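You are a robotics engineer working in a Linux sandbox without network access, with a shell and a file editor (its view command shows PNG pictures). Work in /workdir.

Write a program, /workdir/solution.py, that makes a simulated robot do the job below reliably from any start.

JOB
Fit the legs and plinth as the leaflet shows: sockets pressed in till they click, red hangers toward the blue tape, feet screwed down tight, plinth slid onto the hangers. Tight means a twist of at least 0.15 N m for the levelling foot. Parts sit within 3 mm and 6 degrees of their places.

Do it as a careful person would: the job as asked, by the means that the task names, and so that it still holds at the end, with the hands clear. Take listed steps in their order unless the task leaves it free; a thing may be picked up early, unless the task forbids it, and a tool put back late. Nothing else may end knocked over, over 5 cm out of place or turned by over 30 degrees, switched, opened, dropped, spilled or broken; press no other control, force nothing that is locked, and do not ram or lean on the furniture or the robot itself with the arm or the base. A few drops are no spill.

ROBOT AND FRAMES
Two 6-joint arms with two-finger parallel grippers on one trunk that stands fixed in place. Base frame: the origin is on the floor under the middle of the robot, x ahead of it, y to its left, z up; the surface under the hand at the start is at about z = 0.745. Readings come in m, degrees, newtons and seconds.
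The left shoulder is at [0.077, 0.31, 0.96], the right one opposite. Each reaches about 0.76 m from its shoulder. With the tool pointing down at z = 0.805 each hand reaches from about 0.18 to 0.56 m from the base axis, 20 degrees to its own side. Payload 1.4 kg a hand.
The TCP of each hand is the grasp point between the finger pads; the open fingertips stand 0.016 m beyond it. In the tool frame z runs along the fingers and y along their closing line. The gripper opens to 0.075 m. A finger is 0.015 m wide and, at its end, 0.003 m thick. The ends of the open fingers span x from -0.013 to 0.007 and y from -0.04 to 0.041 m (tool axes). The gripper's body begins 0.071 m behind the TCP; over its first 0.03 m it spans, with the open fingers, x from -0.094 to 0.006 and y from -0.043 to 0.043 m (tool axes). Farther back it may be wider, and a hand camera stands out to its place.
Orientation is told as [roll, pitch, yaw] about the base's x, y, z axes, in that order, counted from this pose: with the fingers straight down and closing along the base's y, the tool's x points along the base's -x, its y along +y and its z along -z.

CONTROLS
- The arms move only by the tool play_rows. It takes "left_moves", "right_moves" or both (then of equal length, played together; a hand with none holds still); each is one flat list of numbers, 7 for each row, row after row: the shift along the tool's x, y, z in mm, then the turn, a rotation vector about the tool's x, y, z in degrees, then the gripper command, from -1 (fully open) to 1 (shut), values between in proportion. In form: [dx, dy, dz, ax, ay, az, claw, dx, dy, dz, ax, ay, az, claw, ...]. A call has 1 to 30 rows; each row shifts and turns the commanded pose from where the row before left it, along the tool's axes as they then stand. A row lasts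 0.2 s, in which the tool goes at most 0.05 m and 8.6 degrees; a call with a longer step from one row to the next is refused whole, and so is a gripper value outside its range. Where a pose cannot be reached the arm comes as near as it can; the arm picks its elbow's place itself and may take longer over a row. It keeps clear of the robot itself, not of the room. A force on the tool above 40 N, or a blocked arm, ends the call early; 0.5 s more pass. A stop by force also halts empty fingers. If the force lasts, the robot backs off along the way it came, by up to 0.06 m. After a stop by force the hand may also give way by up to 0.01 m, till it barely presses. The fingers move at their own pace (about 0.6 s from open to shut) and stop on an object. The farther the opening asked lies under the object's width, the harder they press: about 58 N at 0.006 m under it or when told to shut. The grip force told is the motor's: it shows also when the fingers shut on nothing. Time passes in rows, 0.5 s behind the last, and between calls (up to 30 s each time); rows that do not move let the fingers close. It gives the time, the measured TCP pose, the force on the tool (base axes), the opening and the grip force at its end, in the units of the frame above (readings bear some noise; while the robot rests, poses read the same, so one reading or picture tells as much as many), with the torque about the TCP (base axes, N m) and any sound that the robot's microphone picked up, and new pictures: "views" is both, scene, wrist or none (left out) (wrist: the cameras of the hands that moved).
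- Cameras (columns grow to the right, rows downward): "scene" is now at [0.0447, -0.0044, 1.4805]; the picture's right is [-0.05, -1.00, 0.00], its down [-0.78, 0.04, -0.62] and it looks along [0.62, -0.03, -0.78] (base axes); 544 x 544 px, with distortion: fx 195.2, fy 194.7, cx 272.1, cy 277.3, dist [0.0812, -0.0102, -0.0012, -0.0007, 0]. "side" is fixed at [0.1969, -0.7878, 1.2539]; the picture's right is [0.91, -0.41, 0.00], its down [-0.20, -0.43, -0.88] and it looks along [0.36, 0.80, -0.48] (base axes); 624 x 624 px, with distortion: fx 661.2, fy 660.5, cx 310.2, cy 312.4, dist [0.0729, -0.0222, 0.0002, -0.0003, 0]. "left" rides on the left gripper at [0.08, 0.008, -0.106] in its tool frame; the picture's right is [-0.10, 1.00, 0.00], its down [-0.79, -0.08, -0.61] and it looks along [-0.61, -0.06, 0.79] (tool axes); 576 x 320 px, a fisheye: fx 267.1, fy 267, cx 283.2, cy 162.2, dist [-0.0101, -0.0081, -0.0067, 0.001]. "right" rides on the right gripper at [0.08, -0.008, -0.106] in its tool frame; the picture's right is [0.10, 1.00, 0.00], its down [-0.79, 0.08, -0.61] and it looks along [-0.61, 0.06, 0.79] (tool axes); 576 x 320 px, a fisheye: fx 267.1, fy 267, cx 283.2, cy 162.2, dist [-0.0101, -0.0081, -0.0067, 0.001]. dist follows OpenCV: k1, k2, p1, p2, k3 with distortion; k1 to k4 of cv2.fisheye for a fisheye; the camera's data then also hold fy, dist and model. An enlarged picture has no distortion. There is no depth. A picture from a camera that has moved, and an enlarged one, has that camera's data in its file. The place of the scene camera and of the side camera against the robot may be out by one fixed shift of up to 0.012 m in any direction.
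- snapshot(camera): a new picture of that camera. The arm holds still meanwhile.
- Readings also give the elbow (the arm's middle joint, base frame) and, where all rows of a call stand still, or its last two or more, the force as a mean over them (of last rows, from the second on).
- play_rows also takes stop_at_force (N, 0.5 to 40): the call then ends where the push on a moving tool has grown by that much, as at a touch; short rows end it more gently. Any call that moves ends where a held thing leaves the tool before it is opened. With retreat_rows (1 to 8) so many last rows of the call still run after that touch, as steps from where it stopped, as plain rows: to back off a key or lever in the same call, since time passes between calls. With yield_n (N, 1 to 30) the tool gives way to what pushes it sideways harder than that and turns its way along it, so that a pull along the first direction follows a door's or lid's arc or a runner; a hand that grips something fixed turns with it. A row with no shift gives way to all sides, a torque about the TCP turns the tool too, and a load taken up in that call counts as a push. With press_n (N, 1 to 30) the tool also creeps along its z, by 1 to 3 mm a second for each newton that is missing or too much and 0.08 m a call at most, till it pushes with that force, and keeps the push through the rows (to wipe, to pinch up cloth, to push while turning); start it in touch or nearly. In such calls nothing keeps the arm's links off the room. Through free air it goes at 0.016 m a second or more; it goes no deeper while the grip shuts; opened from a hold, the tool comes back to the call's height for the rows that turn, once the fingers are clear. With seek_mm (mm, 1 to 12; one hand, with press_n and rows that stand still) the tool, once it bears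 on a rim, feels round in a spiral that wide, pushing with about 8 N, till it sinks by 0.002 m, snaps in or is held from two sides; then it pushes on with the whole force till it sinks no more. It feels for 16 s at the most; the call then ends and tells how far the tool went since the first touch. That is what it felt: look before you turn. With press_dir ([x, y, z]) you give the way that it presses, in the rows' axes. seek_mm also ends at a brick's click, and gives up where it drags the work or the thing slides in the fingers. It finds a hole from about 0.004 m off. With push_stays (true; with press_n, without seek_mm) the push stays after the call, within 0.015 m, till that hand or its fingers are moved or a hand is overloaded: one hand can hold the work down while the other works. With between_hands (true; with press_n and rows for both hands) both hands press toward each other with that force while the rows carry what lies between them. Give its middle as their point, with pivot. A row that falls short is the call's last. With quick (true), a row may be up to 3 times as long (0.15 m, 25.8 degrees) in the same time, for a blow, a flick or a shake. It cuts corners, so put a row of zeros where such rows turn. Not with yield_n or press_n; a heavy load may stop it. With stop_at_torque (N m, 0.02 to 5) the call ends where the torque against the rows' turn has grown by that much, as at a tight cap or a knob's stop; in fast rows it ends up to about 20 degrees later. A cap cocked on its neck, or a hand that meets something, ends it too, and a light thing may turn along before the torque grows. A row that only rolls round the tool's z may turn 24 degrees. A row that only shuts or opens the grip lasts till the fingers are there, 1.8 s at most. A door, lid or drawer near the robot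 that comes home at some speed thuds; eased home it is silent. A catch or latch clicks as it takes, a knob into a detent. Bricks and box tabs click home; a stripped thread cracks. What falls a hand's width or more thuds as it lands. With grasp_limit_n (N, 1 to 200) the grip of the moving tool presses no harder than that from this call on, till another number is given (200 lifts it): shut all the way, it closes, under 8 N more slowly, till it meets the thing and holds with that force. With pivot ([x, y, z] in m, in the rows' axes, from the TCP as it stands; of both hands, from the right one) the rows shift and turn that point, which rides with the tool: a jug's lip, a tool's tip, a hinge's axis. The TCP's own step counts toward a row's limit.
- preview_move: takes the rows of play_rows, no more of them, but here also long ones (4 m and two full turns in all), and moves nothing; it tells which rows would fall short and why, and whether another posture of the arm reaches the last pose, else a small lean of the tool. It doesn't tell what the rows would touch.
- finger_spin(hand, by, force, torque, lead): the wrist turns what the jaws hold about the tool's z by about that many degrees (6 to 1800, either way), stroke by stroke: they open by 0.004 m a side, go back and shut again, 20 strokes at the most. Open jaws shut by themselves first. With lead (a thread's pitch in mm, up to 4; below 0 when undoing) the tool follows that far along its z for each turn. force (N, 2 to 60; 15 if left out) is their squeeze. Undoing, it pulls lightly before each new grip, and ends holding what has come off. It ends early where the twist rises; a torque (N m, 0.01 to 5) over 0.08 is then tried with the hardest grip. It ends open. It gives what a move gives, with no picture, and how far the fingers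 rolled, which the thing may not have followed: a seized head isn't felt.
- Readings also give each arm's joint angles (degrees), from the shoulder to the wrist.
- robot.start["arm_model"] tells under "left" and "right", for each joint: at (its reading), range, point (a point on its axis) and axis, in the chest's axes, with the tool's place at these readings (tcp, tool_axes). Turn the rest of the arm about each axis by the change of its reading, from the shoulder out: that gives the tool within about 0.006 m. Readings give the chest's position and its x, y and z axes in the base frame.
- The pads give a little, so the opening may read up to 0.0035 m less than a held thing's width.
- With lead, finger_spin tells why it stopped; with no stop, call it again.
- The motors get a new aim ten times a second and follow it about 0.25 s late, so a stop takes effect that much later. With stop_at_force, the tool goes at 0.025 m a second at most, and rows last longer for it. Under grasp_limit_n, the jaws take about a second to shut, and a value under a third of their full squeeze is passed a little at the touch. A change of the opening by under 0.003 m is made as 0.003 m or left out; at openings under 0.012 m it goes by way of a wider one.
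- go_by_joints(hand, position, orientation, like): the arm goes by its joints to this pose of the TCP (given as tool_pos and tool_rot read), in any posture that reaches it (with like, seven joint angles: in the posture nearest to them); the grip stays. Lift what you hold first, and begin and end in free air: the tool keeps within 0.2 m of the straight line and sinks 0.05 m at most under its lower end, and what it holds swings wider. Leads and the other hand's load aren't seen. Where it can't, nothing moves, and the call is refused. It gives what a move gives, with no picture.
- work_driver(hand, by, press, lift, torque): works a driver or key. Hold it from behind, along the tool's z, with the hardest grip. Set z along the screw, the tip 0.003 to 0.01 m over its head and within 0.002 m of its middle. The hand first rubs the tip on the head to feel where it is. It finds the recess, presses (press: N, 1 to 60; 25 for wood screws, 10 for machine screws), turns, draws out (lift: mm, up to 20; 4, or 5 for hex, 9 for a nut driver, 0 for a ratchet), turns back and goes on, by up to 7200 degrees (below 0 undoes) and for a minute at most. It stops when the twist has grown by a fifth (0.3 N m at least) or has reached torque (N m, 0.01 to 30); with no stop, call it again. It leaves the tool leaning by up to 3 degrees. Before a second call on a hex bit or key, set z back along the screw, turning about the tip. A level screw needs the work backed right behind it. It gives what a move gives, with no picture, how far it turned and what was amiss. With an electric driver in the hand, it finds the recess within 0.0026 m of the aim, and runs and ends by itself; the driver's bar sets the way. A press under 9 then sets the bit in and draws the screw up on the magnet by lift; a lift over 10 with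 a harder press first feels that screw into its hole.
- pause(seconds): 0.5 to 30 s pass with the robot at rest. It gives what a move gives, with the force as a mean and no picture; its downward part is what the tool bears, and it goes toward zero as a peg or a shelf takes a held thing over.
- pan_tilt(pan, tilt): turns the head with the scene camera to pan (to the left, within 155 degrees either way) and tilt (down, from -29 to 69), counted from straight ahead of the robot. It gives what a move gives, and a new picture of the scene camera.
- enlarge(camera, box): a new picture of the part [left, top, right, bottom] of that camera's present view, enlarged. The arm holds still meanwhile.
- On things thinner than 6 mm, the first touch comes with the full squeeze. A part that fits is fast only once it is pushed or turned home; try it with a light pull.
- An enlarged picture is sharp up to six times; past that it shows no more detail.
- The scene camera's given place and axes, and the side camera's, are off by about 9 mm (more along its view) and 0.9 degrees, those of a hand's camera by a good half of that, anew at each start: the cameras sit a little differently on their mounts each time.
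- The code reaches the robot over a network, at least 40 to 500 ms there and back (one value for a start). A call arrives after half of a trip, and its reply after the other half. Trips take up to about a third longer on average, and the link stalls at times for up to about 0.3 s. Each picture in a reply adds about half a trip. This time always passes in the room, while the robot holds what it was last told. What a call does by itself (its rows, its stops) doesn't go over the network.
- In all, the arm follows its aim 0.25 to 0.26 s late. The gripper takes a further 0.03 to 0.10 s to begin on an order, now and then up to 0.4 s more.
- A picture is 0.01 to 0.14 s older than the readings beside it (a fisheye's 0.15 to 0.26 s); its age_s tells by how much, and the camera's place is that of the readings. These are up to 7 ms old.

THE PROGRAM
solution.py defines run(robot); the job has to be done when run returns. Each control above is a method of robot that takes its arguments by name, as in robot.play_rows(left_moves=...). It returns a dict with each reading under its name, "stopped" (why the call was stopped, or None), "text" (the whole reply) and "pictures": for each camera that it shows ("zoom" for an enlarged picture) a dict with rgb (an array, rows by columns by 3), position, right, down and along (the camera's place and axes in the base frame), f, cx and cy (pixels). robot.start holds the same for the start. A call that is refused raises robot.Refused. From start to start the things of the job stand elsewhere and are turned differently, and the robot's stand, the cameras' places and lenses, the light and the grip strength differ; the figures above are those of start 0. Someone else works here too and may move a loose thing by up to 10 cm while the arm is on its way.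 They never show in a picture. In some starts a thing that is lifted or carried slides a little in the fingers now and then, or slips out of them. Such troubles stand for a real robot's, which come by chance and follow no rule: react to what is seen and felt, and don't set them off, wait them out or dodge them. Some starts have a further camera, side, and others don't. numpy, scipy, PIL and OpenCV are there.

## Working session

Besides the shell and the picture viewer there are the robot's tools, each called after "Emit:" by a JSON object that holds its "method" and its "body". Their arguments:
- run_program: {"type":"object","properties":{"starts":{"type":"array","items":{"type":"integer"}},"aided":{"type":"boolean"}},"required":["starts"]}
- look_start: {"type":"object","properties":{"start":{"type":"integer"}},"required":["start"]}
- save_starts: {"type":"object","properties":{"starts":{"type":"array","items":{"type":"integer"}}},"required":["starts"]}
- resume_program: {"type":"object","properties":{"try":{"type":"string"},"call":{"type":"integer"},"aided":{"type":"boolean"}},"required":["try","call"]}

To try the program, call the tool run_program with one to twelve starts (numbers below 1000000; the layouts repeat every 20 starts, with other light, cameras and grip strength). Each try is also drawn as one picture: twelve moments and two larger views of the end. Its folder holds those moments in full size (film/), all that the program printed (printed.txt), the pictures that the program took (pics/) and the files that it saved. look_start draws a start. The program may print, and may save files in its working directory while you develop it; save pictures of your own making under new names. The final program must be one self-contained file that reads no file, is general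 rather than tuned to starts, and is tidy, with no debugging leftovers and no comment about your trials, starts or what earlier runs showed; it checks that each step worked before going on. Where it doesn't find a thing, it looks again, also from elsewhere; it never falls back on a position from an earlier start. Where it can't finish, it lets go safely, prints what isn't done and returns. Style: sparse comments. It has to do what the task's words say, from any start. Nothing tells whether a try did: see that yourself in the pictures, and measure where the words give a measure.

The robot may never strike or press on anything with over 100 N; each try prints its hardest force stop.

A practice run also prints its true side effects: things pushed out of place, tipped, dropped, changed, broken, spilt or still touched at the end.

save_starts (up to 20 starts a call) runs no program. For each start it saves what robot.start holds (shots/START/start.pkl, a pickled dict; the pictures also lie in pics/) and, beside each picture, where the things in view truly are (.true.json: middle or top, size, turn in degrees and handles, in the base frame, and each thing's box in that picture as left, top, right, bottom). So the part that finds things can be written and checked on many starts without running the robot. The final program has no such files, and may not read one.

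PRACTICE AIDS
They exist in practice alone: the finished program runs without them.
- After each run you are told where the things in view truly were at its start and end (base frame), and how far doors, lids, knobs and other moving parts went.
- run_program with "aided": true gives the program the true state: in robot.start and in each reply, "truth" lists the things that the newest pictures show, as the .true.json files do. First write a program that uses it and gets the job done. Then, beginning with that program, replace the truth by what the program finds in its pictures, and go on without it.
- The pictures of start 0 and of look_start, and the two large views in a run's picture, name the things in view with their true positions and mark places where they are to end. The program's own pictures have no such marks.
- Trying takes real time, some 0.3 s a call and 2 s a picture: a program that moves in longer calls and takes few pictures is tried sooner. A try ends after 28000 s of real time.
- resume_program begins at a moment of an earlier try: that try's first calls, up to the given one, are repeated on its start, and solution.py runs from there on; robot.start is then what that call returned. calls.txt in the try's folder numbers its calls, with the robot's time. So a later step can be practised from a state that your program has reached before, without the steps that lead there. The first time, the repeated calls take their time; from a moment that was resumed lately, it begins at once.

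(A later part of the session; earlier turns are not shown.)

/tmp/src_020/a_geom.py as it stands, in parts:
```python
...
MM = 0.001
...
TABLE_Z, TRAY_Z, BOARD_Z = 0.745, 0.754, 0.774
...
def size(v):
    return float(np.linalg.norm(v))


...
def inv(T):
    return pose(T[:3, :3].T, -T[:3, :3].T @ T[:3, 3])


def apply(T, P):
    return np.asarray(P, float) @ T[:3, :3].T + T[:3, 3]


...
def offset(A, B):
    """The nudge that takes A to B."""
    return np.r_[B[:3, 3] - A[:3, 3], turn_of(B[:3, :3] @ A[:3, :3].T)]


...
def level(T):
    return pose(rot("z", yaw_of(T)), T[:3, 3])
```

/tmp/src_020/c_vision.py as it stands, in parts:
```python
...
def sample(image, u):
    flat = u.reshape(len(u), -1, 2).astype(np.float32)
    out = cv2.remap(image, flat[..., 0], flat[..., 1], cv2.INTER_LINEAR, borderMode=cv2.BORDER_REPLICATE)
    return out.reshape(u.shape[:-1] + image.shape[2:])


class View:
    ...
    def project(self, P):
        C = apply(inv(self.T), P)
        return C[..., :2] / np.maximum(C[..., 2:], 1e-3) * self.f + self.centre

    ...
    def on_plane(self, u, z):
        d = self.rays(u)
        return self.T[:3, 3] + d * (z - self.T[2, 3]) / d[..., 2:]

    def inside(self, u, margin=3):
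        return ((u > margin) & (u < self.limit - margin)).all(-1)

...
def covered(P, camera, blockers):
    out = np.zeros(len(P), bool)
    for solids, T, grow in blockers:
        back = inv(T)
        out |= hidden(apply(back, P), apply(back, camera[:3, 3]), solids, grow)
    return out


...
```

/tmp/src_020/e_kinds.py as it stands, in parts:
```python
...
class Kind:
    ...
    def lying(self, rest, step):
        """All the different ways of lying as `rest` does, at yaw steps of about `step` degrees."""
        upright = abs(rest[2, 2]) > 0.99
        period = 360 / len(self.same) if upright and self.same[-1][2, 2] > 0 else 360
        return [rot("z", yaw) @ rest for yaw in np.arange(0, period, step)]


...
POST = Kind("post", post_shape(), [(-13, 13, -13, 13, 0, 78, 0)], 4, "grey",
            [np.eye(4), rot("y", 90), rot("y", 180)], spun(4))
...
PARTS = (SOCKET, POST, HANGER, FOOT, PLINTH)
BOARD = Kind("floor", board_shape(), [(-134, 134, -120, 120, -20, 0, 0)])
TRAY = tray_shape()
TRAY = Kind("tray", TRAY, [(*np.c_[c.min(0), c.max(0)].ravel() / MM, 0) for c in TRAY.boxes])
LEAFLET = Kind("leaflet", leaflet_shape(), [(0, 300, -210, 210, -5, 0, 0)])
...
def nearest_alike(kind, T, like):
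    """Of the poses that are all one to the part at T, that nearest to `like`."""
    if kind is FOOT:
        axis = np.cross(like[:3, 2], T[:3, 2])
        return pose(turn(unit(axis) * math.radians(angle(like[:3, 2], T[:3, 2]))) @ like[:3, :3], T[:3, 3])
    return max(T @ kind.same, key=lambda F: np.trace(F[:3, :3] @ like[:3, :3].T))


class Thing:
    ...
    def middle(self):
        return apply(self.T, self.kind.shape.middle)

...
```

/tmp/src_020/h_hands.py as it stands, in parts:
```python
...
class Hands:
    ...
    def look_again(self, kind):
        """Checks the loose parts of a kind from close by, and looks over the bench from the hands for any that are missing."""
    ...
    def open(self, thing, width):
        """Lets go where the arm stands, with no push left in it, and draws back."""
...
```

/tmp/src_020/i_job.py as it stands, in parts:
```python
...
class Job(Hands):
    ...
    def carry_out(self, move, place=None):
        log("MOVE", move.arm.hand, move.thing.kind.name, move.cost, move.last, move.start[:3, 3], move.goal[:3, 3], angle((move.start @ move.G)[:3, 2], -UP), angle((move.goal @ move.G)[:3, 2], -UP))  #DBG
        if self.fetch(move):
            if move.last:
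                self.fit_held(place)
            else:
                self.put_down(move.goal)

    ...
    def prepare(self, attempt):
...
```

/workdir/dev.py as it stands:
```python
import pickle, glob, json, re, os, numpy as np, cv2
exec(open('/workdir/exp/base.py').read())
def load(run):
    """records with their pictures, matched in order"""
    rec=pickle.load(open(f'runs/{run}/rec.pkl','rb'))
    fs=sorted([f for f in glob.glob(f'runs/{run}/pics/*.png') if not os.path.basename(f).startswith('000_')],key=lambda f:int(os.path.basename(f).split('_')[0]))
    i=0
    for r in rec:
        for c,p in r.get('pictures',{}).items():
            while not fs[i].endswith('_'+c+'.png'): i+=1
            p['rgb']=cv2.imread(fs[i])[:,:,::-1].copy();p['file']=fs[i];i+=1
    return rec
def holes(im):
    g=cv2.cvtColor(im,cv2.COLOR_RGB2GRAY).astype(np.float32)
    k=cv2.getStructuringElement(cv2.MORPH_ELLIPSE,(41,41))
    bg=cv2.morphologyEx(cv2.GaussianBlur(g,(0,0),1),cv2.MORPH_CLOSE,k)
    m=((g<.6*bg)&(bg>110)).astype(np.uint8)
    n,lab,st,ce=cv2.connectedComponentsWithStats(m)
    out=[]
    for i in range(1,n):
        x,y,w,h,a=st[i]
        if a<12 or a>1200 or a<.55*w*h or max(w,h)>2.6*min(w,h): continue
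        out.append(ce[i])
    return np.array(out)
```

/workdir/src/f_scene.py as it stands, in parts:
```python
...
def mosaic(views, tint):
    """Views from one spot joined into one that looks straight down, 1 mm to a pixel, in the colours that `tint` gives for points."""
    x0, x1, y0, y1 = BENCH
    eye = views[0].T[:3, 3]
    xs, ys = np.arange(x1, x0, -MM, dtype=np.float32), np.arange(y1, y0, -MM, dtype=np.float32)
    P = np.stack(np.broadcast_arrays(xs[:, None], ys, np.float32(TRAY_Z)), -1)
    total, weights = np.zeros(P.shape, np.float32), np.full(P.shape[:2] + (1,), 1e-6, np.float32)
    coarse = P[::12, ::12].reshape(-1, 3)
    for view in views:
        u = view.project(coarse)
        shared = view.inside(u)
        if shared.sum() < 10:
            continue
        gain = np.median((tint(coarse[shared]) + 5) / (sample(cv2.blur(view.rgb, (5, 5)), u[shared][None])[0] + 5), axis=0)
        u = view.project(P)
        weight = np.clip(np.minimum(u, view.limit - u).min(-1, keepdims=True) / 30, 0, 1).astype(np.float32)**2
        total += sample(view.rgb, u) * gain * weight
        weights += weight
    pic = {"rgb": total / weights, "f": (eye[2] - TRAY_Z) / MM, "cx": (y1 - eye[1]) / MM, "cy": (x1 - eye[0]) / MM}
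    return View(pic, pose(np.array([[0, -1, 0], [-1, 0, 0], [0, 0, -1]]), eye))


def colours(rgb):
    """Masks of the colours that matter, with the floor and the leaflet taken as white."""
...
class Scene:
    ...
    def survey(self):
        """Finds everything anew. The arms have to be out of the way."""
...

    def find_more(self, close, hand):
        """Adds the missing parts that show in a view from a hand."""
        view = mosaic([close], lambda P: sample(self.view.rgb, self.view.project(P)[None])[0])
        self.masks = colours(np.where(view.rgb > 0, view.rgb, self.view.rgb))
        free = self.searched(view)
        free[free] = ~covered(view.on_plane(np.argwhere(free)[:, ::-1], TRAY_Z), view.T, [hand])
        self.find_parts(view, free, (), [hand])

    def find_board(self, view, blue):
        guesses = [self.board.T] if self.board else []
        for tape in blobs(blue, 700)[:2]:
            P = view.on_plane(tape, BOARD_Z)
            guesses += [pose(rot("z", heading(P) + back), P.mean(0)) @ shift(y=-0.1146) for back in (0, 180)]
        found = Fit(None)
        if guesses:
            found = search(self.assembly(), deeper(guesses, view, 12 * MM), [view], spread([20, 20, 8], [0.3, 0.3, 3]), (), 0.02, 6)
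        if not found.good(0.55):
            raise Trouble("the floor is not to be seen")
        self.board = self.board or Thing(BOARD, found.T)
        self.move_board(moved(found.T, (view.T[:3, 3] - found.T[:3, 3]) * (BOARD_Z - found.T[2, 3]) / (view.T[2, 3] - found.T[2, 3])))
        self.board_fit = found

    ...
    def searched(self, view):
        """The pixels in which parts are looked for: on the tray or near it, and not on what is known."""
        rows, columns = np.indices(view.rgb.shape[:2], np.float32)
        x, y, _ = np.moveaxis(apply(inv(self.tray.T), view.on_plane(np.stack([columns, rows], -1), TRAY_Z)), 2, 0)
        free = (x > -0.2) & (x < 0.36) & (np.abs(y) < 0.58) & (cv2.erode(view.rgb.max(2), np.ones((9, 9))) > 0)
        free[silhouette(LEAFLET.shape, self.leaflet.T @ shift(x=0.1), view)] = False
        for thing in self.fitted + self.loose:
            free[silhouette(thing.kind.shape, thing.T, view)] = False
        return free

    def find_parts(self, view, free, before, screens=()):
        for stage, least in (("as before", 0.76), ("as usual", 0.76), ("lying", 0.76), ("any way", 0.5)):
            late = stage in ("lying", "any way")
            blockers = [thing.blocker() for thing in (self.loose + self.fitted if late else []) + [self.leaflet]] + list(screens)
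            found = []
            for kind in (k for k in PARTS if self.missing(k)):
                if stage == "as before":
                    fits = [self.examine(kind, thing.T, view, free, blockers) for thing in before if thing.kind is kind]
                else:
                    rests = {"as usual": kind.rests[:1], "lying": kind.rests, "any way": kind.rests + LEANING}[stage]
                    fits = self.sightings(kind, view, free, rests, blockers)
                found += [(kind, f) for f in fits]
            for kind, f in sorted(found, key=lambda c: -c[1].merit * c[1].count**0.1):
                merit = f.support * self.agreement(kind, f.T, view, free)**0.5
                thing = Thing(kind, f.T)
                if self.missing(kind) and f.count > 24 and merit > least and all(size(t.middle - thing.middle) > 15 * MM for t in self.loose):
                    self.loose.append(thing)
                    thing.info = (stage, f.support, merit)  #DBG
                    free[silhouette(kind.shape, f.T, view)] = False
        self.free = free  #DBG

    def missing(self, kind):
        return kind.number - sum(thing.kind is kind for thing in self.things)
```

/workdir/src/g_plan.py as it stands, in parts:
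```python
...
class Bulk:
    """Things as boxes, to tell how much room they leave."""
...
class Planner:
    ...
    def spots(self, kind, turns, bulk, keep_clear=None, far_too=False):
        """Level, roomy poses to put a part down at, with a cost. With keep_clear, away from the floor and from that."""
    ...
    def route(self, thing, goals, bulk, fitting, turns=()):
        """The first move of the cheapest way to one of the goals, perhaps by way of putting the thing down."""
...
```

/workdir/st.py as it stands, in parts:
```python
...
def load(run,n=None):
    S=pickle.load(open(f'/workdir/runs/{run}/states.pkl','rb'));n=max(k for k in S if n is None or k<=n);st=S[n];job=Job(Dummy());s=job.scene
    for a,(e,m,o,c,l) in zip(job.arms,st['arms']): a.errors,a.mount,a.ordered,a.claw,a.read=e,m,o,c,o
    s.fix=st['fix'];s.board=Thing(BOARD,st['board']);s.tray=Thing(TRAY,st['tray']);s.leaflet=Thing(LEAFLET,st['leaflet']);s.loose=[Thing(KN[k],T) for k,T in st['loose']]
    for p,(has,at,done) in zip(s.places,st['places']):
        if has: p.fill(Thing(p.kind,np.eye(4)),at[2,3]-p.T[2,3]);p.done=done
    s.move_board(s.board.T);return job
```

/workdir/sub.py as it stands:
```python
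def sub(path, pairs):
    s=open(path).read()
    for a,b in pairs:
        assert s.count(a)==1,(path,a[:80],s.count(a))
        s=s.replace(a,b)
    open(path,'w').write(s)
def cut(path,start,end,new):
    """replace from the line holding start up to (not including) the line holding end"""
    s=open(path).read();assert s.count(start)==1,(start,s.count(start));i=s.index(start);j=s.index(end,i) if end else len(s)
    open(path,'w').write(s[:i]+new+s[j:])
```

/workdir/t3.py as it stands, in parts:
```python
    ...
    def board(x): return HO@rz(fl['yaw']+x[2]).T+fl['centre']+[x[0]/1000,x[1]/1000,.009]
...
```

View /tmp/a.png

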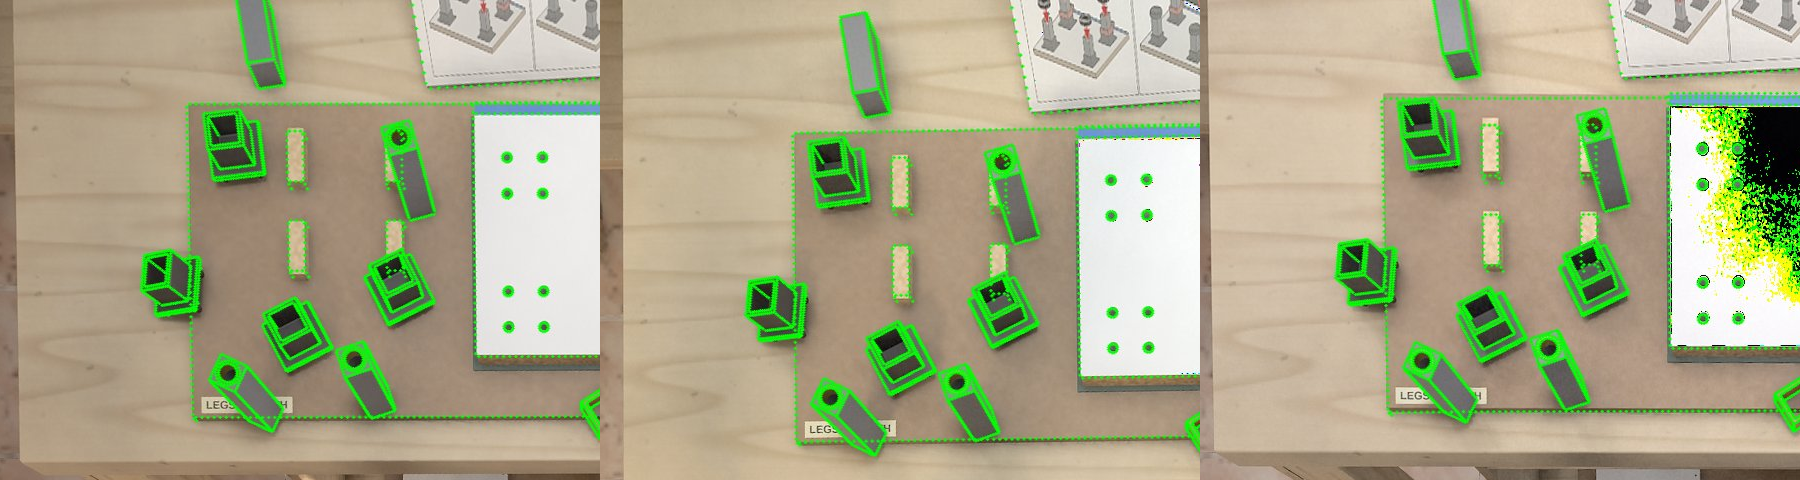

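```bash
cd /workdir; cat > replay.py <<'E'
# exec(open('replay.py').read()); R=Replay('021_start141') : answers calls in recorded order
import glob,pickle,re,sys,time,traceback,os
for _f in sorted(glob.glob('/workdir/src/*.py')): exec(compile(open(_f).read(),_f,'exec'))
np.set_printoptions(precision=3,suppress=True,linewidth=200)
def log(*a): print(*a)
def mmdeg(x): return x*np.r_[[1000]*3,[57.3]*3]
def dbg(name,view,shape,T,found,blockers=()): print('   #',name,f'{found.support:.2f}/{found.count}',np.round(mmdeg(offset(T,found.T)),1))
def dbg_scene(s): print('   SURVEY',[s.missing(k) for k in PARTS])
def dbg_more(s): print('    MORE missing',[s.missing(k) for k in PARTS],[(t.kind.name,t.info,t.T[:3,3]) for t in s.loose[-2:] if hasattr(t,'info')])
KN={k.name:k for k in PARTS+(BOARD,TRAY,LEAFLET)}
class End(BaseException): pass
class Replay:
    class Refused(Exception): pass
    def __init__(s,run):
        s.dir=f'/workdir/runs/{run}';s.rec=pickle.load(open(s.dir+'/rec.pkl','rb'));s.i=0;s.start=s.get(0)
    def get(s,i):
        r=dict(s.rec[i]);r['pictures']={c:dict(p) for c,p in r.get('pictures',{}).items()}
        for c,p in r['pictures'].items(): p['rgb']=cv2.imread(f'{s.dir}/pics/{i:03d}_{c}.png')[:,:,::-1].copy()
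        return r
    def __getattr__(s,name):
        def f(**k):
            s.i+=1
            if s.i>=len(s.rec): raise End('end')
            if s.rec[s.i]['call']!=name: raise End(f"call {s.i}: {name} vs {s.rec[s.i]['call']}")
            return s.get(s.i)
        return f
E
cat > /tmp/t1.py <<'E'
exec(open('/workdir/replay.py').read())
n=sys.argv[1]
R=Replay('021_start'+n);job=Job(R);s=job.scene
dice=np.random.default_rng(int(R.start['left_tool_pos'][0]*1e4))
job.prepare(int(dice.integers(2)))
t=max(s.loose,key=lambda t:t.middle[0]);print('post',t.middle,t.T[:3,2],t.T[:3,0],t.info,'tray',s.tray.T[:2,3],[a.errors[12:15] for a in job.arms])
pickle.dump(dict(errors=[a.errors for a in job.arms],mount=[a.mount for a in job.arms],board=s.board.T,tray=s.tray.T,leaflet=s.leaflet.T,loose=[(t.kind.name,t.T) for t in s.loose]),open(f'/tmp/s{n}.pkl','wb'))
try:
  for t in [t for t in s.loose if t.kind is POST and t.T[0,3]>.66 and t.T[2,2]<.5]:
        for _ in range(6):
            if t.T[2,2]>.9: break
            b=job.plan.bulk(t);goals=job.plan.spots(POST,POST.lying(np.eye(4),30),b)
            m=job.plan.route(t,goals,b,False,[T for rest in POST.rests for T in POST.lying(rest,30)]);m.last=False
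            if m.cost==np.inf: log('NO ROUTE');break
            job.carry_out(m);print('now',t.middle,t.T[:3,2],t.T[:3,0])
        job.survey()
  t=s.loose[dice.integers(len(s.loose))];s.loose.remove(t);log('HIDE',t.kind.name,t.T[:3,3])
  hide=Thing(t.kind,t.T);_bulk=Planner.bulk
  def bulk(p,*w):
        b=_bulk(p,*w);b.boxes+=Bulk([hide]).boxes;return b
  Planner.bulk=bulk;job.locate=lambda t:True
  _fm=Scene.find_more
  def fm(sc,close,hand):
      t0=time.time();_fm(sc,close,hand);print('took',time.time()-t0)
      view=mosaic([close],lambda P:sample(sc.view.rgb,sc.view.project(P)[None])[0])
      im=np.hstack([view.rgb,view.rgb*(.3+.7*sc.free[...,None])+sc.masks[t.kind.colour][...,None]*[0,0,120]]).clip(0,255).astype(np.uint8)[:,:,::-1]
      cv2.imwrite(f'/tmp/m{n}.png',np.vstack([cv2.resize(im,None,fx=.6,fy=.6)]));cv2.imwrite(f'/tmp/c{n}.png',close.rgb[:,:,::-1])
  Scene.find_more=fm
  job.look_again(t.kind)
except End as e: print('END',e,R.i)
E
(python3 /tmp/t1.py 141 > /tmp/o141 2>&1 & python3 /tmp/t1.py 181 > /tmp/o181 2>&1; wait); grep -v 'calibrate\|fingers' /tmp/o141 /tmp/o181 | cut -c1-260
```

```text
/tmp/o141:[ WARN:0@1.900] global loadsave.cpp:275 findDecoder imread_('/workdir/runs/021_start141/pics/003_scene.png'): can't open/read file: check file path/integrity
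/tmp/o141:Traceback (most recent call last):
/tmp/o141:  File "/tmp/t1.py", line 5, in <module>
/tmp/o141:    job.prepare(int(dice.integers(2)))
/tmp/o141:    ~~~~~~~~~~~^^^^^^^^^^^^^^^^^^^^^^^
/tmp/o141:  File "/workdir/src/i_job.py", line 443, in prepare
/tmp/o141:    self.robot.pan_tilt(pan=(-1)**attempt * 8, tilt=50)
/tmp/o141:    ~~~~~~~~~~~~~~~~~~~^^^^^^^^^^^^^^^^^^^^^^^^^^^^^^^^
/tmp/o141:  File "<string>", line 25, in f
/tmp/o141:  File "<string>", line 18, in get
/tmp/o141:TypeError: 'NoneType' object is not subscriptable
/tmp/o181:[ WARN:0@1.805] global loadsave.cpp:275 findDecoder imread_('/workdir/runs/021_start181/pics/003_scene.png'): can't open/read file: check file path/integrity
/tmp/o181:Traceback (most recent call last):
/tmp/o181:  File "/tmp/t1.py", line 5, in <module>
/tmp/o181:    job.prepare(int(dice.integers(2)))
/tmp/o181:    ~~~~~~~~~~~^^^^^^^^^^^^^^^^^^^^^^^
/tmp/o181:  File "/workdir/src/i_job.py", line 445, in prepare
/tmp/o181:    self.survey()
/tmp/o181:    ~~~~~~~~~~~^^
/tmp/o181:  File "/workdir/src/h_hands.py", line 80, in survey
/tmp/o181:    self.scene.survey()
/tmp/o181:    ~~~~~~~~~~~~~~~~~^^
/tmp/o181:  File "/workdir/src/f_scene.py", line 182, in survey
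/tmp/o181:    self.view = view = self.overview()
/tmp/o181:                       ~~~~~~~~~~~~~^^
/tmp/o181:  File "/workdir/src/f_scene.py", line 166, in overview
/tmp/o181:    plain = self.robot.snapshot(camera="scene")["pictures"]["scene"]
/tmp/o181:            ~~~~~~~~~~~~~~~~~~~^^^^^^^^^^^^^^^^
/tmp/o181:  File "<string>", line 25, in f
/tmp/o181:  File "<string>", line 18, in get
/tmp/o181:TypeError: 'NoneType' object is not subscriptable
```

```bash
cd /workdir; ls runs/021_start141/pics/*.png | xargs -n1 basename | tr '\n' ' '; echo; python3 -c "
import pickle
r=pickle.load(open('runs/021_start141/rec.pkl','rb'));print([(i,x['call'][:4],list(x.get('pictures',{}))) for i,x in enumerate(r) if x.get('pictures')])"
```

```text
000_left.png 000_right.png 000_scene.png 000_side.png 004_scene.png 005_scene.png 006_zoom.png 007_zoom.png 008_zoom.png 009_zoom.png 010_zoom.png 011_zoom.png 012_zoom.png 013_zoom.png 014_zoom.png 015_zoom.png 016_zoom.png 017_zoom.png 019_zoom.png 020_zoom.png 021_zoom.png 022_zoom.png 023_zoom.png 024_zoom.png 028_zoom.png 029_zoom.png 032_zoom.png 034_zoom.png 037_zoom.png 044_zoom.png 045_zoom.png 048_zoom.png 050_zoom.png 053_zoom.png 057_scene.png 058_zoom.png 059_zoom.png 060_zoom.png 061_zoom.png 062_zoom.png 063_zoom.png 064_zoom.png 065_zoom.png 069_zoom.png 073_scene.png 074_zoom.png 075_zoom.png 076_zoom.png 077_zoom.png 078_zoom.png 079_zoom.png 080_zoom.png 081_zoom.png 089_zoom.png 
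[(0, 'star', ['scene', 'right', 'left', 'side']), (3, 'pan_', ['scene']), (4, 'snap', ['scene']), (5, 'enla', ['zoom']), (6, 'enla', ['zoom']), (7, 'enla', ['zoom']), (8, 'enla', ['zoom']), (9, 'enla', ['zoom']), (10, 'enla', ['zoom']), (11, 'enla', ['zoom']), (12, 'enla', ['zoom']), (13, 'enla', ['zoom']), (14, 'enla', ['zoom']), (15, 'enla', ['zoom']), (16, 'enla', ['zoom']), (17, 'enla', ['zoom']), (18, 'enla', ['zoom']), (19, 'enla', ['zoom']), (20, 'enla', ['zoom']), (21, 'enla', ['zoom']), (22, 'enla', ['zoom']), (25, 'enla', ['zoom']), (26, 'enla', ['zoom']), (28, 'enla', ['zoom']), (30, 'enla', ['zoom']), (32, 'enla', ['zoom']), (37, 'enla', ['zoom']), (38, 'enla', ['zoom']), (40, 'enla', ['zoom']), (42, 'enla', ['zoom']), (44, 'enla', ['zoom']), (47, 'snap', ['scene']), (48, 'enla', ['zoom']), (49, 'enla', ['zoom']), (50, 'enla', ['zoom']), (51, 'enla', ['zoom']), (52, 'enla', ['zoom']), (53, 'enla', ['zoom']), (54, 'enla', ['zoom']), (55, 'enla', ['zoom']), (58, 'enla', ['zoom']), (61, 'snap', ['scene']), (62, 'enla', ['zoom']), (63, 'enla', ['zoom']), (64, 'enla', ['zoom']), (65, 'enla', ['zoom']), (66, 'enla', ['zoom']), (67, 'enla', ['zoom']), (68, 'enla', ['zoom']), (69, 'enla', ['zoom']), (75, 'enla', ['zoom'])]
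```

```bash
cd /workdir; python3 - <<'E'
from sub import *
sub('replay.py',[("s.i=0;s.start","s.i=0;s.names=dict(zip([i for i,r in enumerate(s.rec) if r.get('pictures')],sorted({os.path.basename(f).split('_')[0] for f in glob.glob(s.dir+'/pics/*.png')},key=int)));s.start"),("{i:03d}_{c}","{s.names[i]}_{c}")])
E
(python3 /tmp/t1.py 141 > /tmp/o141 2>&1 & python3 /tmp/t1.py 181 > /tmp/o181 2>&1; wait); grep -v 'calibrate\|fingers' /tmp/o141 /tmp/o181 | cut -c1-260
```

```text
/tmp/o141:[ WARN:0@40.788] global loadsave.cpp:1063 imwrite_ Unsupported depth image for selected encoder is fallbacked to CV_8U.
/tmp/o141:   SURVEY [0, 0, 0, 0, 0]
/tmp/o141:errors [ 0.194 -0.026 -0.05   0.645  0.139  2.944 -0.    -0.054 -0.005 -0.262 -0.004 -0.015  5.815  4.055  0.72  -0.062 -0.116 -0.07  -0.009  0.148  0.061]
/tmp/o141:errors [ 0.212  0.152  0.044  3.632 -0.463 -4.123 -0.    -0.066 -0.077 -0.235  0.13  -0.002 21.473  6.713 -0.069 -1.166  0.362  0.287 -0.051  0.106 -0.105]
/tmp/o141:   SURVEY [0, 0, 0, 0, 0]
/tmp/o141:post [0.757 0.308 0.767] [ 0.982  0.18  -0.059] [-0.063  0.018 -0.998] ('as before', 0.9799239039421082, np.float64(0.9109518987539681)) tray [ 0.554 -0.032] [array([5.815, 4.055, 0.72 ]), array([21.473,  6.713, -0.069])]
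/tmp/o141:MOVE left post 39.37674269177003 False [0.719 0.301 0.769] [0.407 0.414 0.758] 49.13604410337397 52.499999999999986
/tmp/o141:   # locate post 1.00/110 [ 13.8   7.9 -12.8  -0.8  -3.3  -0.6]
/tmp/o141:now [0.771 0.315 0.756] [ 0.986  0.169 -0.004] [-0.005  0.005 -1.   ]
/tmp/o141:NO ROUTE
/tmp/o141:   SURVEY [0, 0, 0, 0, 0]
/tmp/o141:HIDE socket [0.472 0.275 0.764]
/tmp/o141:took 11.663072109222412
/tmp/o141:    MORE missing [0, 0, 0, 0, 0] [('post', ('as before', 0.8354430198669434, np.float64(0.7824008488374342)), array([0.608, 0.159, 0.754])), ('socket', ('any way', 0.5771584510803223, np.float64(0.5229377673993629)), array([0.778, 0.167, 0.776]))]
/tmp/o181:[ WARN:0@46.427] global loadsave.cpp:1063 imwrite_ Unsupported depth image for selected encoder is fallbacked to CV_8U.
/tmp/o181:   SURVEY [0, 0, 0, 0, 0]
/tmp/o181:errors [ 0.552  0.125 -0.037  0.289 -0.048  2.674 -0.    -0.045  0.014 -0.296  0.037 -0.012 11.712  9.278  0.656 -0.261 -0.607 -0.099 -0.541 -0.088  0.116]
/tmp/o181:errors [ 0.046  0.198  0.026  3.69  -0.462 -3.816  0.    -0.083 -0.042 -0.226  0.012 -0.002 28.516 14.249  0.276 -0.814  0.085  0.126  0.129  0.221 -0.068]
/tmp/o181:   SURVEY [0, 0, 0, 0, 0]
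/tmp/o181:post [0.776 0.317 0.759] [ 0.985  0.169 -0.018] [ 0.018 -0.003  1.   ] ('as before', 0.9800000190734863, np.float64(0.9166526528688721)) tray [ 0.56  -0.026] [array([11.712,  9.278,  0.656]), array([28.516, 14.249,  0.276])]
/tmp/o181:NO ROUTE
/tmp/o181:   SURVEY [0, 0, 0, 0, 0]
/tmp/o181:HIDE post [0.413 0.318 0.754]
/tmp/o181:took 7.071953058242798
/tmp/o181:    MORE missing [0, 0, 0, 0, 0] [('plinth', ('any way', 0.8754451870918274, np.float64(0.7549152573442233)), array([ 0.56 , -0.399,  0.756])), ('post', ('any way', 0.8742496967315674, np.float64(0.805538236069377)), array([0.789, 0.168, 0.757]))]
```

```bash
cd /workdir; python3 - <<'E'
import cv2,numpy as np
a=[cv2.imread(f'/tmp/m{n}.png') for n in (141,181)]
c=[cv2.resize(cv2.imread(f'/tmp/c{n}.png'),(456,456)) for n in (141,181)]
cv2.imwrite('/tmp/a.png',np.vstack([np.hstack([x[:456],y]) for x,y in zip(a,c)]))
E
```

```text
(no output)
```

View /tmp/a.png

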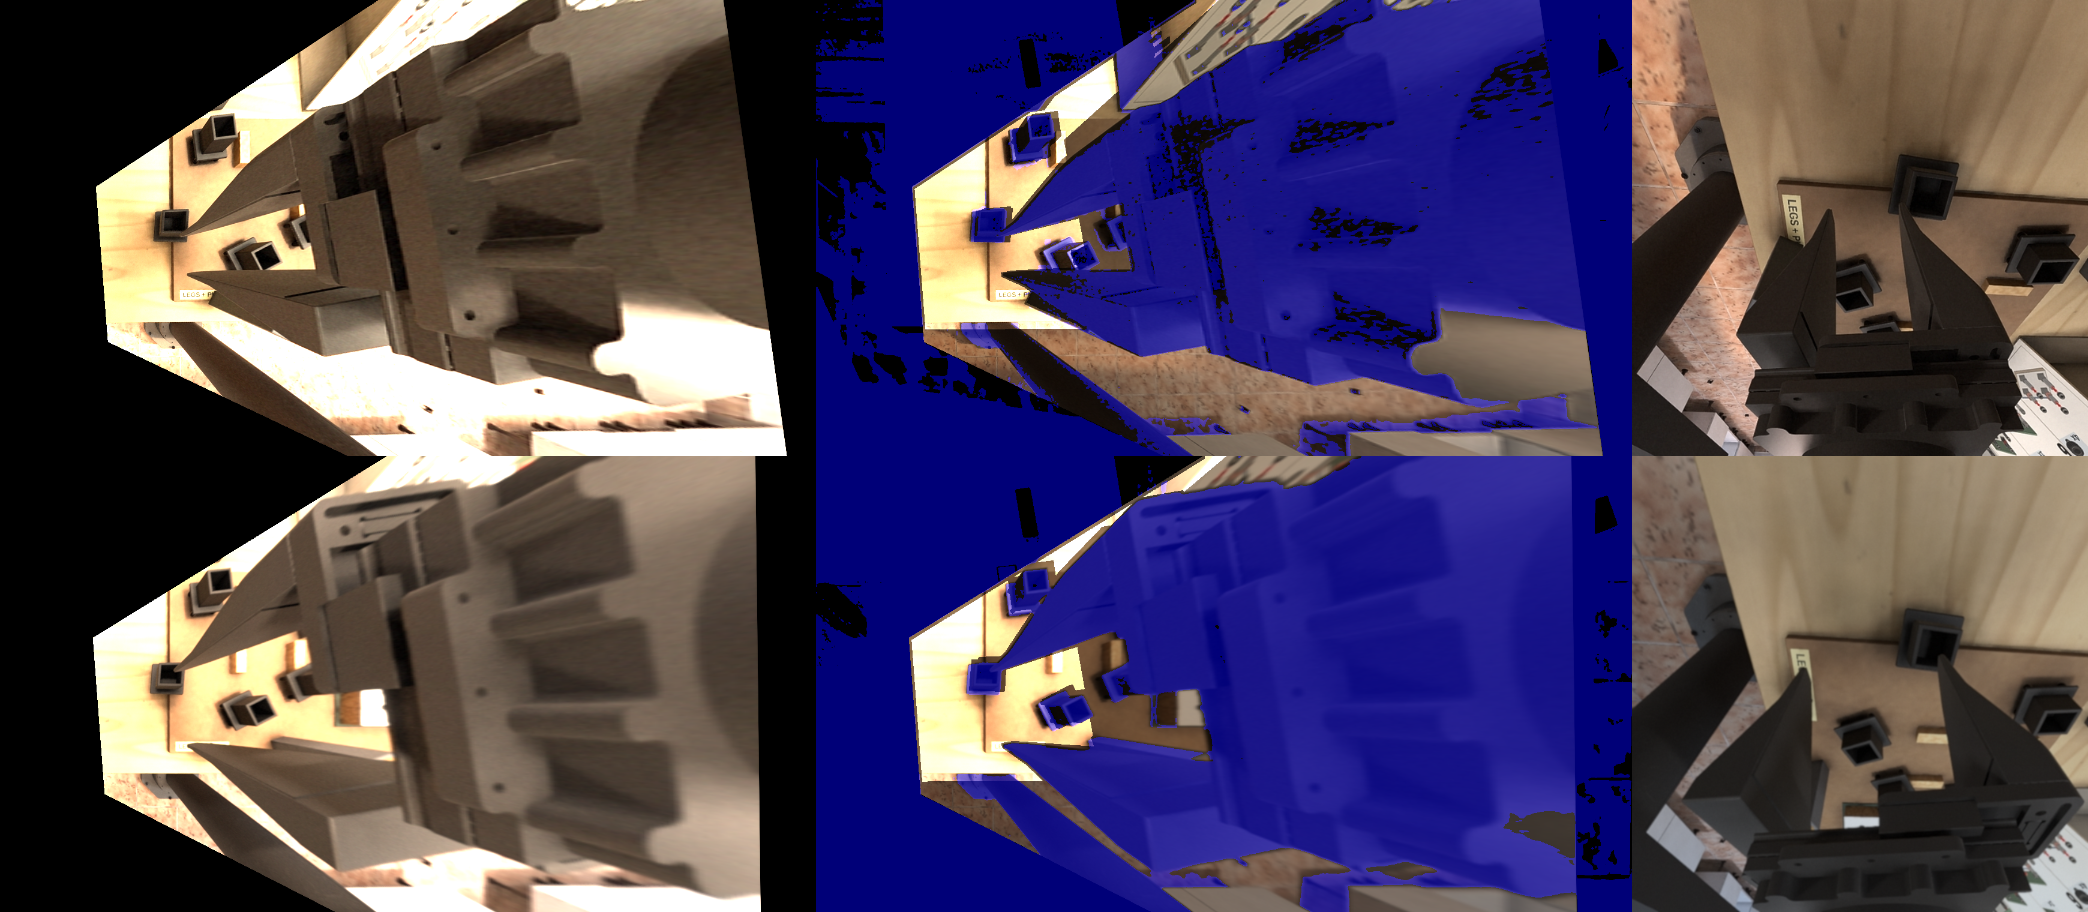

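```bash
cd /workdir; python3 - <<'E'
from sub import *
cut('src/f_scene.py','    def find_more(self, close, hand):','    def find_board(','''    def find_more(self, close, hand):
        """Adds the missing parts that show in a view from a hand."""
        def plain(P):
            near = np.linalg.norm(P - close.T[:3, 3], axis=1) < 0.36
            near[near] = ~covered(P[near], close.T, [(*hand[:2], 5 * MM)])
            return near

        view = mosaic([close], lambda P: np.where(plain(P)[:, None], sample(self.view.rgb, self.view.project(P)[None])[0], np.nan))
        free = self.searched(view)
        free[free] = plain(view.on_plane(np.argwhere(free)[:, ::-1], TRAY_Z))
        self.masks = colours(np.where(free[..., None], view.rgb, self.view.rgb))
        self.find_parts(view, free, (), [hand], 0.72)

''')
sub('src/f_scene.py',[('gain = np.median(','gain = np.nanmedian('),
('''        x, y, _ = np.moveaxis(apply(inv(self.tray.T), view.on_plane(np.stack([columns, rows], -1), TRAY_Z)), 2, 0)
        free = (x > -0.2) & (x < 0.36) & (np.abs(y) < 0.58) & (cv2.erode(view.rgb.max(2), np.ones((9, 9))) > 0)
''','''        P = view.on_plane(np.stack([columns, rows], -1), TRAY_Z)
        x, y, _ = np.moveaxis(apply(inv(self.tray.T), P), 2, 0)
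        free = (x > -0.2) & (x < 0.36) & (np.abs(y) < 0.58) & (cv2.erode(view.rgb.max(2), np.ones((9, 9))) > 0)
        x, y, _ = np.moveaxis(apply(inv(level(self.leaflet.T)), P), 2, 0)
        free &= (x < 0.02) | (np.abs(y) > 0.215)
'''),
('def find_parts(self, view, free, before, screens=()):','def find_parts(self, view, free, before, screens=(), doubtful=0.5):'),('("any way", 0.5)','("any way", doubtful)')])
E
grep -n "def cut" -A8 sub.py; sed -n '/def find_more/,/def find_board/p' src/f_scene.py | tail -5
(python3 /tmp/t1.py 141 > /tmp/o141 2>&1 & python3 /tmp/t1.py 181 > /tmp/o181 2>&1; wait); grep  'HIDE\|took\|MORE\|END\|Error' /tmp/o141 /tmp/o181 | cut -c1-300
python3 - <<'E'
import cv2,numpy as np
a=[cv2.imread(f'/tmp/m{n}.png') for n in (141,181)]
cv2.imwrite('/tmp/a.png',np.hstack([np.hstack([x[:380,60:420],x[:380,876:1236]]) for x in a]))
E
```

```text
7:def cut(path,start,end,new):
8-    """replace from the line holding start up to (not including) the line holding end"""
9-    s=open(path).read();assert s.count(start)==1,(start,s.count(start));i=s.index(start);j=s.index(end,i) if end else len(s)
10-    open(path,'w').write(s[:i]+new+s[j:])
        free[free] = plain(view.on_plane(np.argwhere(free)[:, ::-1], TRAY_Z))
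        self.masks = colours(np.where(free[..., None], view.rgb, self.view.rgb))
        self.find_parts(view, free, (), [hand], 0.72)

    def find_board(self, view, blue):
/tmp/o141:HIDE socket [0.472 0.275 0.764]
/tmp/o141:took 4.075252294540405
/tmp/o141:    MORE missing [1, 0, 0, 0, 0] [('socket', ('as before', 0.8331586718559265, np.float64(0.764804693765959)), array([0.521, 0.392, 0.762])), ('post', ('as before', 0.8354430198669434, np.float64(0.7824008488374342)), array([0.608, 0.159, 0.754]))]
/tmp/o141:END end 76
/tmp/o181:HIDE post [0.413 0.318 0.754]
/tmp/o181:took 3.0842010974884033
/tmp/o181:    MORE missing [0, 1, 0, 0, 0] [('socket', ('as before', 0.8378913402557373, np.float64(0.7737826445457957)), array([0.533, 0.399, 0.761])), ('plinth', ('any way', 0.8754451870918274, np.float64(0.7549152573442233)), array([ 0.56 , -0.399,  0.756]))]
/tmp/o181:END end 62
```

View /tmp/a.png

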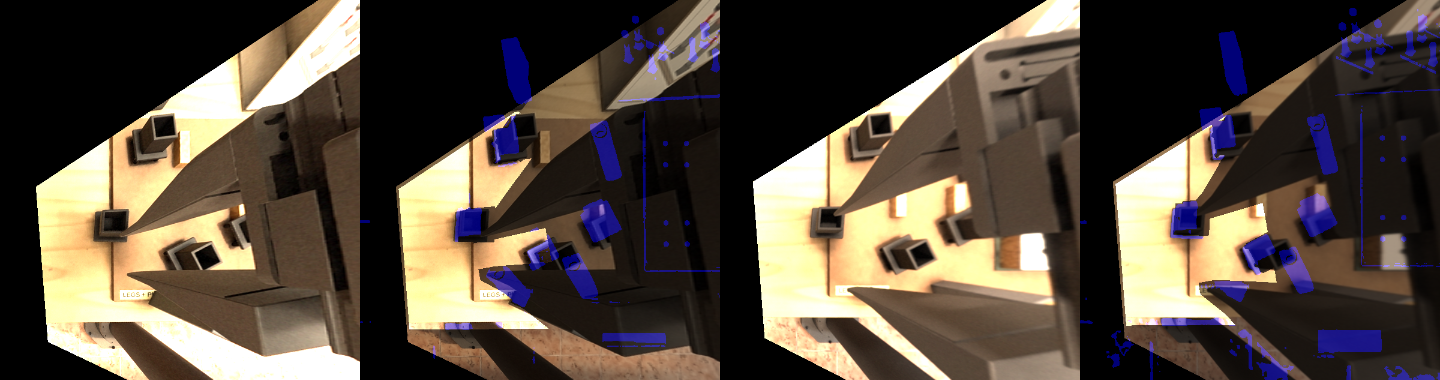

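```bash
cd /workdir; python3 - <<'E'
s=open('/tmp/t1.py').read()
i=s.index('  def fm(');j=s.index('  Scene.find_more=fm')
s=s[:i]+'''  def fm(sc,close,hand):
      old=sc.loose+[t];sc.loose=[];t0=time.time();_fm(sc,close,hand);print('took',time.time()-t0)
      for u in sc.loose:
          o=min(old,key=lambda o:size(o.middle-u.middle));print('FOUND',u.kind.name,u.info,o.kind.name,np.round(mmdeg(offset(o.T,nearest_alike(u.kind,u.T,o.T))),0))
      print('FOUND? visible',[(o.kind.name,round(1-covered(apply(o.T,o.kind.shape.points),close.T,[hand]).mean(),1)) for o in old if close.inside(close.project(o.middle)) and size(o.middle-close.T[:3,3])<.36])
      raise End('ok')
'''+s[j:]
open('/tmp/t2.py','w').write(s)
E
for p in "141 181" "143 144" "145 147" "149 152"; do for n in $p; do python3 /tmp/t2.py $n > /tmp/o$n 2>&1 & done; wait; done; grep  'took\|FOUND\|END\|Error' /tmp/o1[48]? /tmp/o152 | sed 's/np.float64//g' | cut -c6-230
```

```text
o141:took 19.336502075195312
o141:FOUND socket ('as usual', 0.932871401309967, (0.8468017895178397)) socket [-1.  8. -2.  5. -2.  1.]
o141:FOUND? visible [('post', (0.2)), ('socket', (1.0)), ('post', (0.0)), ('socket', (0.8)), ('socket', (0.6))]
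o141:END ok 75
o143:took 18.83770513534546
o143:FOUND socket ('as usual', 0.9411764740943909, (0.7832541275598986)) socket [-6.  6. -2.  2.  0. -1.]
o143:FOUND? visible [('post', (1.0)), ('post', (1.0)), ('socket', (1.0)), ('socket', (0.1)), ('socket', (1.0))]
o143:END ok 68
o144:took 5.186800241470337
o144:FOUND post ('as usual', 0.9608098268508911, (0.8345231770668954)) post [-6.  7. -2.  1. -0. -1.]
o144:FOUND post ('any way', 0.7544997930526733, (0.7281401735755355)) post [ -2.  42.  74. 151.  11. -13.]
o144:FOUND? visible [('post', (0.4)), ('post', (1.0)), ('socket', (0.6))]
o144:END ok 63
o145:took 18.811410188674927
o145:FOUND socket ('as usual', 0.8807845115661621, (0.7912630223807608)) socket [-6.  4. -0.  2. -1. -1.]
o145:FOUND post ('as usual', 0.932768702507019, (0.8194590241218652)) post [-6.  4. -0.  0. -0.  1.]
o145:FOUND socket ('lying', 0.9200000166893005, (0.8298060706661204)) socket [-6.  6. -1.  2. -0.  0.]
o145:FOUND? visible [('post', (0.8)), ('socket', (0.0)), ('socket', (1.0)), ('socket', (1.0))]
o145:END ok 67
o147:took 7.061258792877197
o147:FOUND socket ('as usual', 0.8690157532691956, (0.8025139486459721)) socket [-1.  3. -2.  2. -2.  1.]
o147:FOUND post ('lying', 0.9538461565971375, (0.9061958372902648)) post [-2.  2. -1. -0. -2.  0.]
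o147:FOUND? visible [('socket', (1.0)), ('socket', (0.0)), ('post', (1.0))]
o147:END ok 70
o149:took 20.725727319717407
o149:FOUND post ('lying', 0.9725095629692078, (0.9372546297906433)) post [-6.  3.  0. -1. -0. -0.]
o149:FOUND? visible [('post', (1.0)), ('socket', (1.0)), ('post', (1.0))]
o149:END ok 69
o181:took 17.6324303150177
o181:FOUND socket ('as usual', 0.8962655663490295, (0.8459926067163134)) socket [-5.  6. -2.  2. -2.  0.]
o181:FOUND? visible [('socket', (0.9)), ('socket', (0.9)), ('post', (0.0)), ('socket', (0.8)), ('post', (0.1))]
o181:END ok 61
o152:took 9.807019710540771
o152:FOUND socket ('as usual', 0.9482795000076294, (0.848932504690633)) socket [-4.  7. -2.  3. -1.  1.]
o152:FOUND? visible [('post', (0.0)), ('post', (0.0)), ('socket', (1.0)), ('socket', (0.9)), ('post', (0.3))]
o152:END ok 59
```

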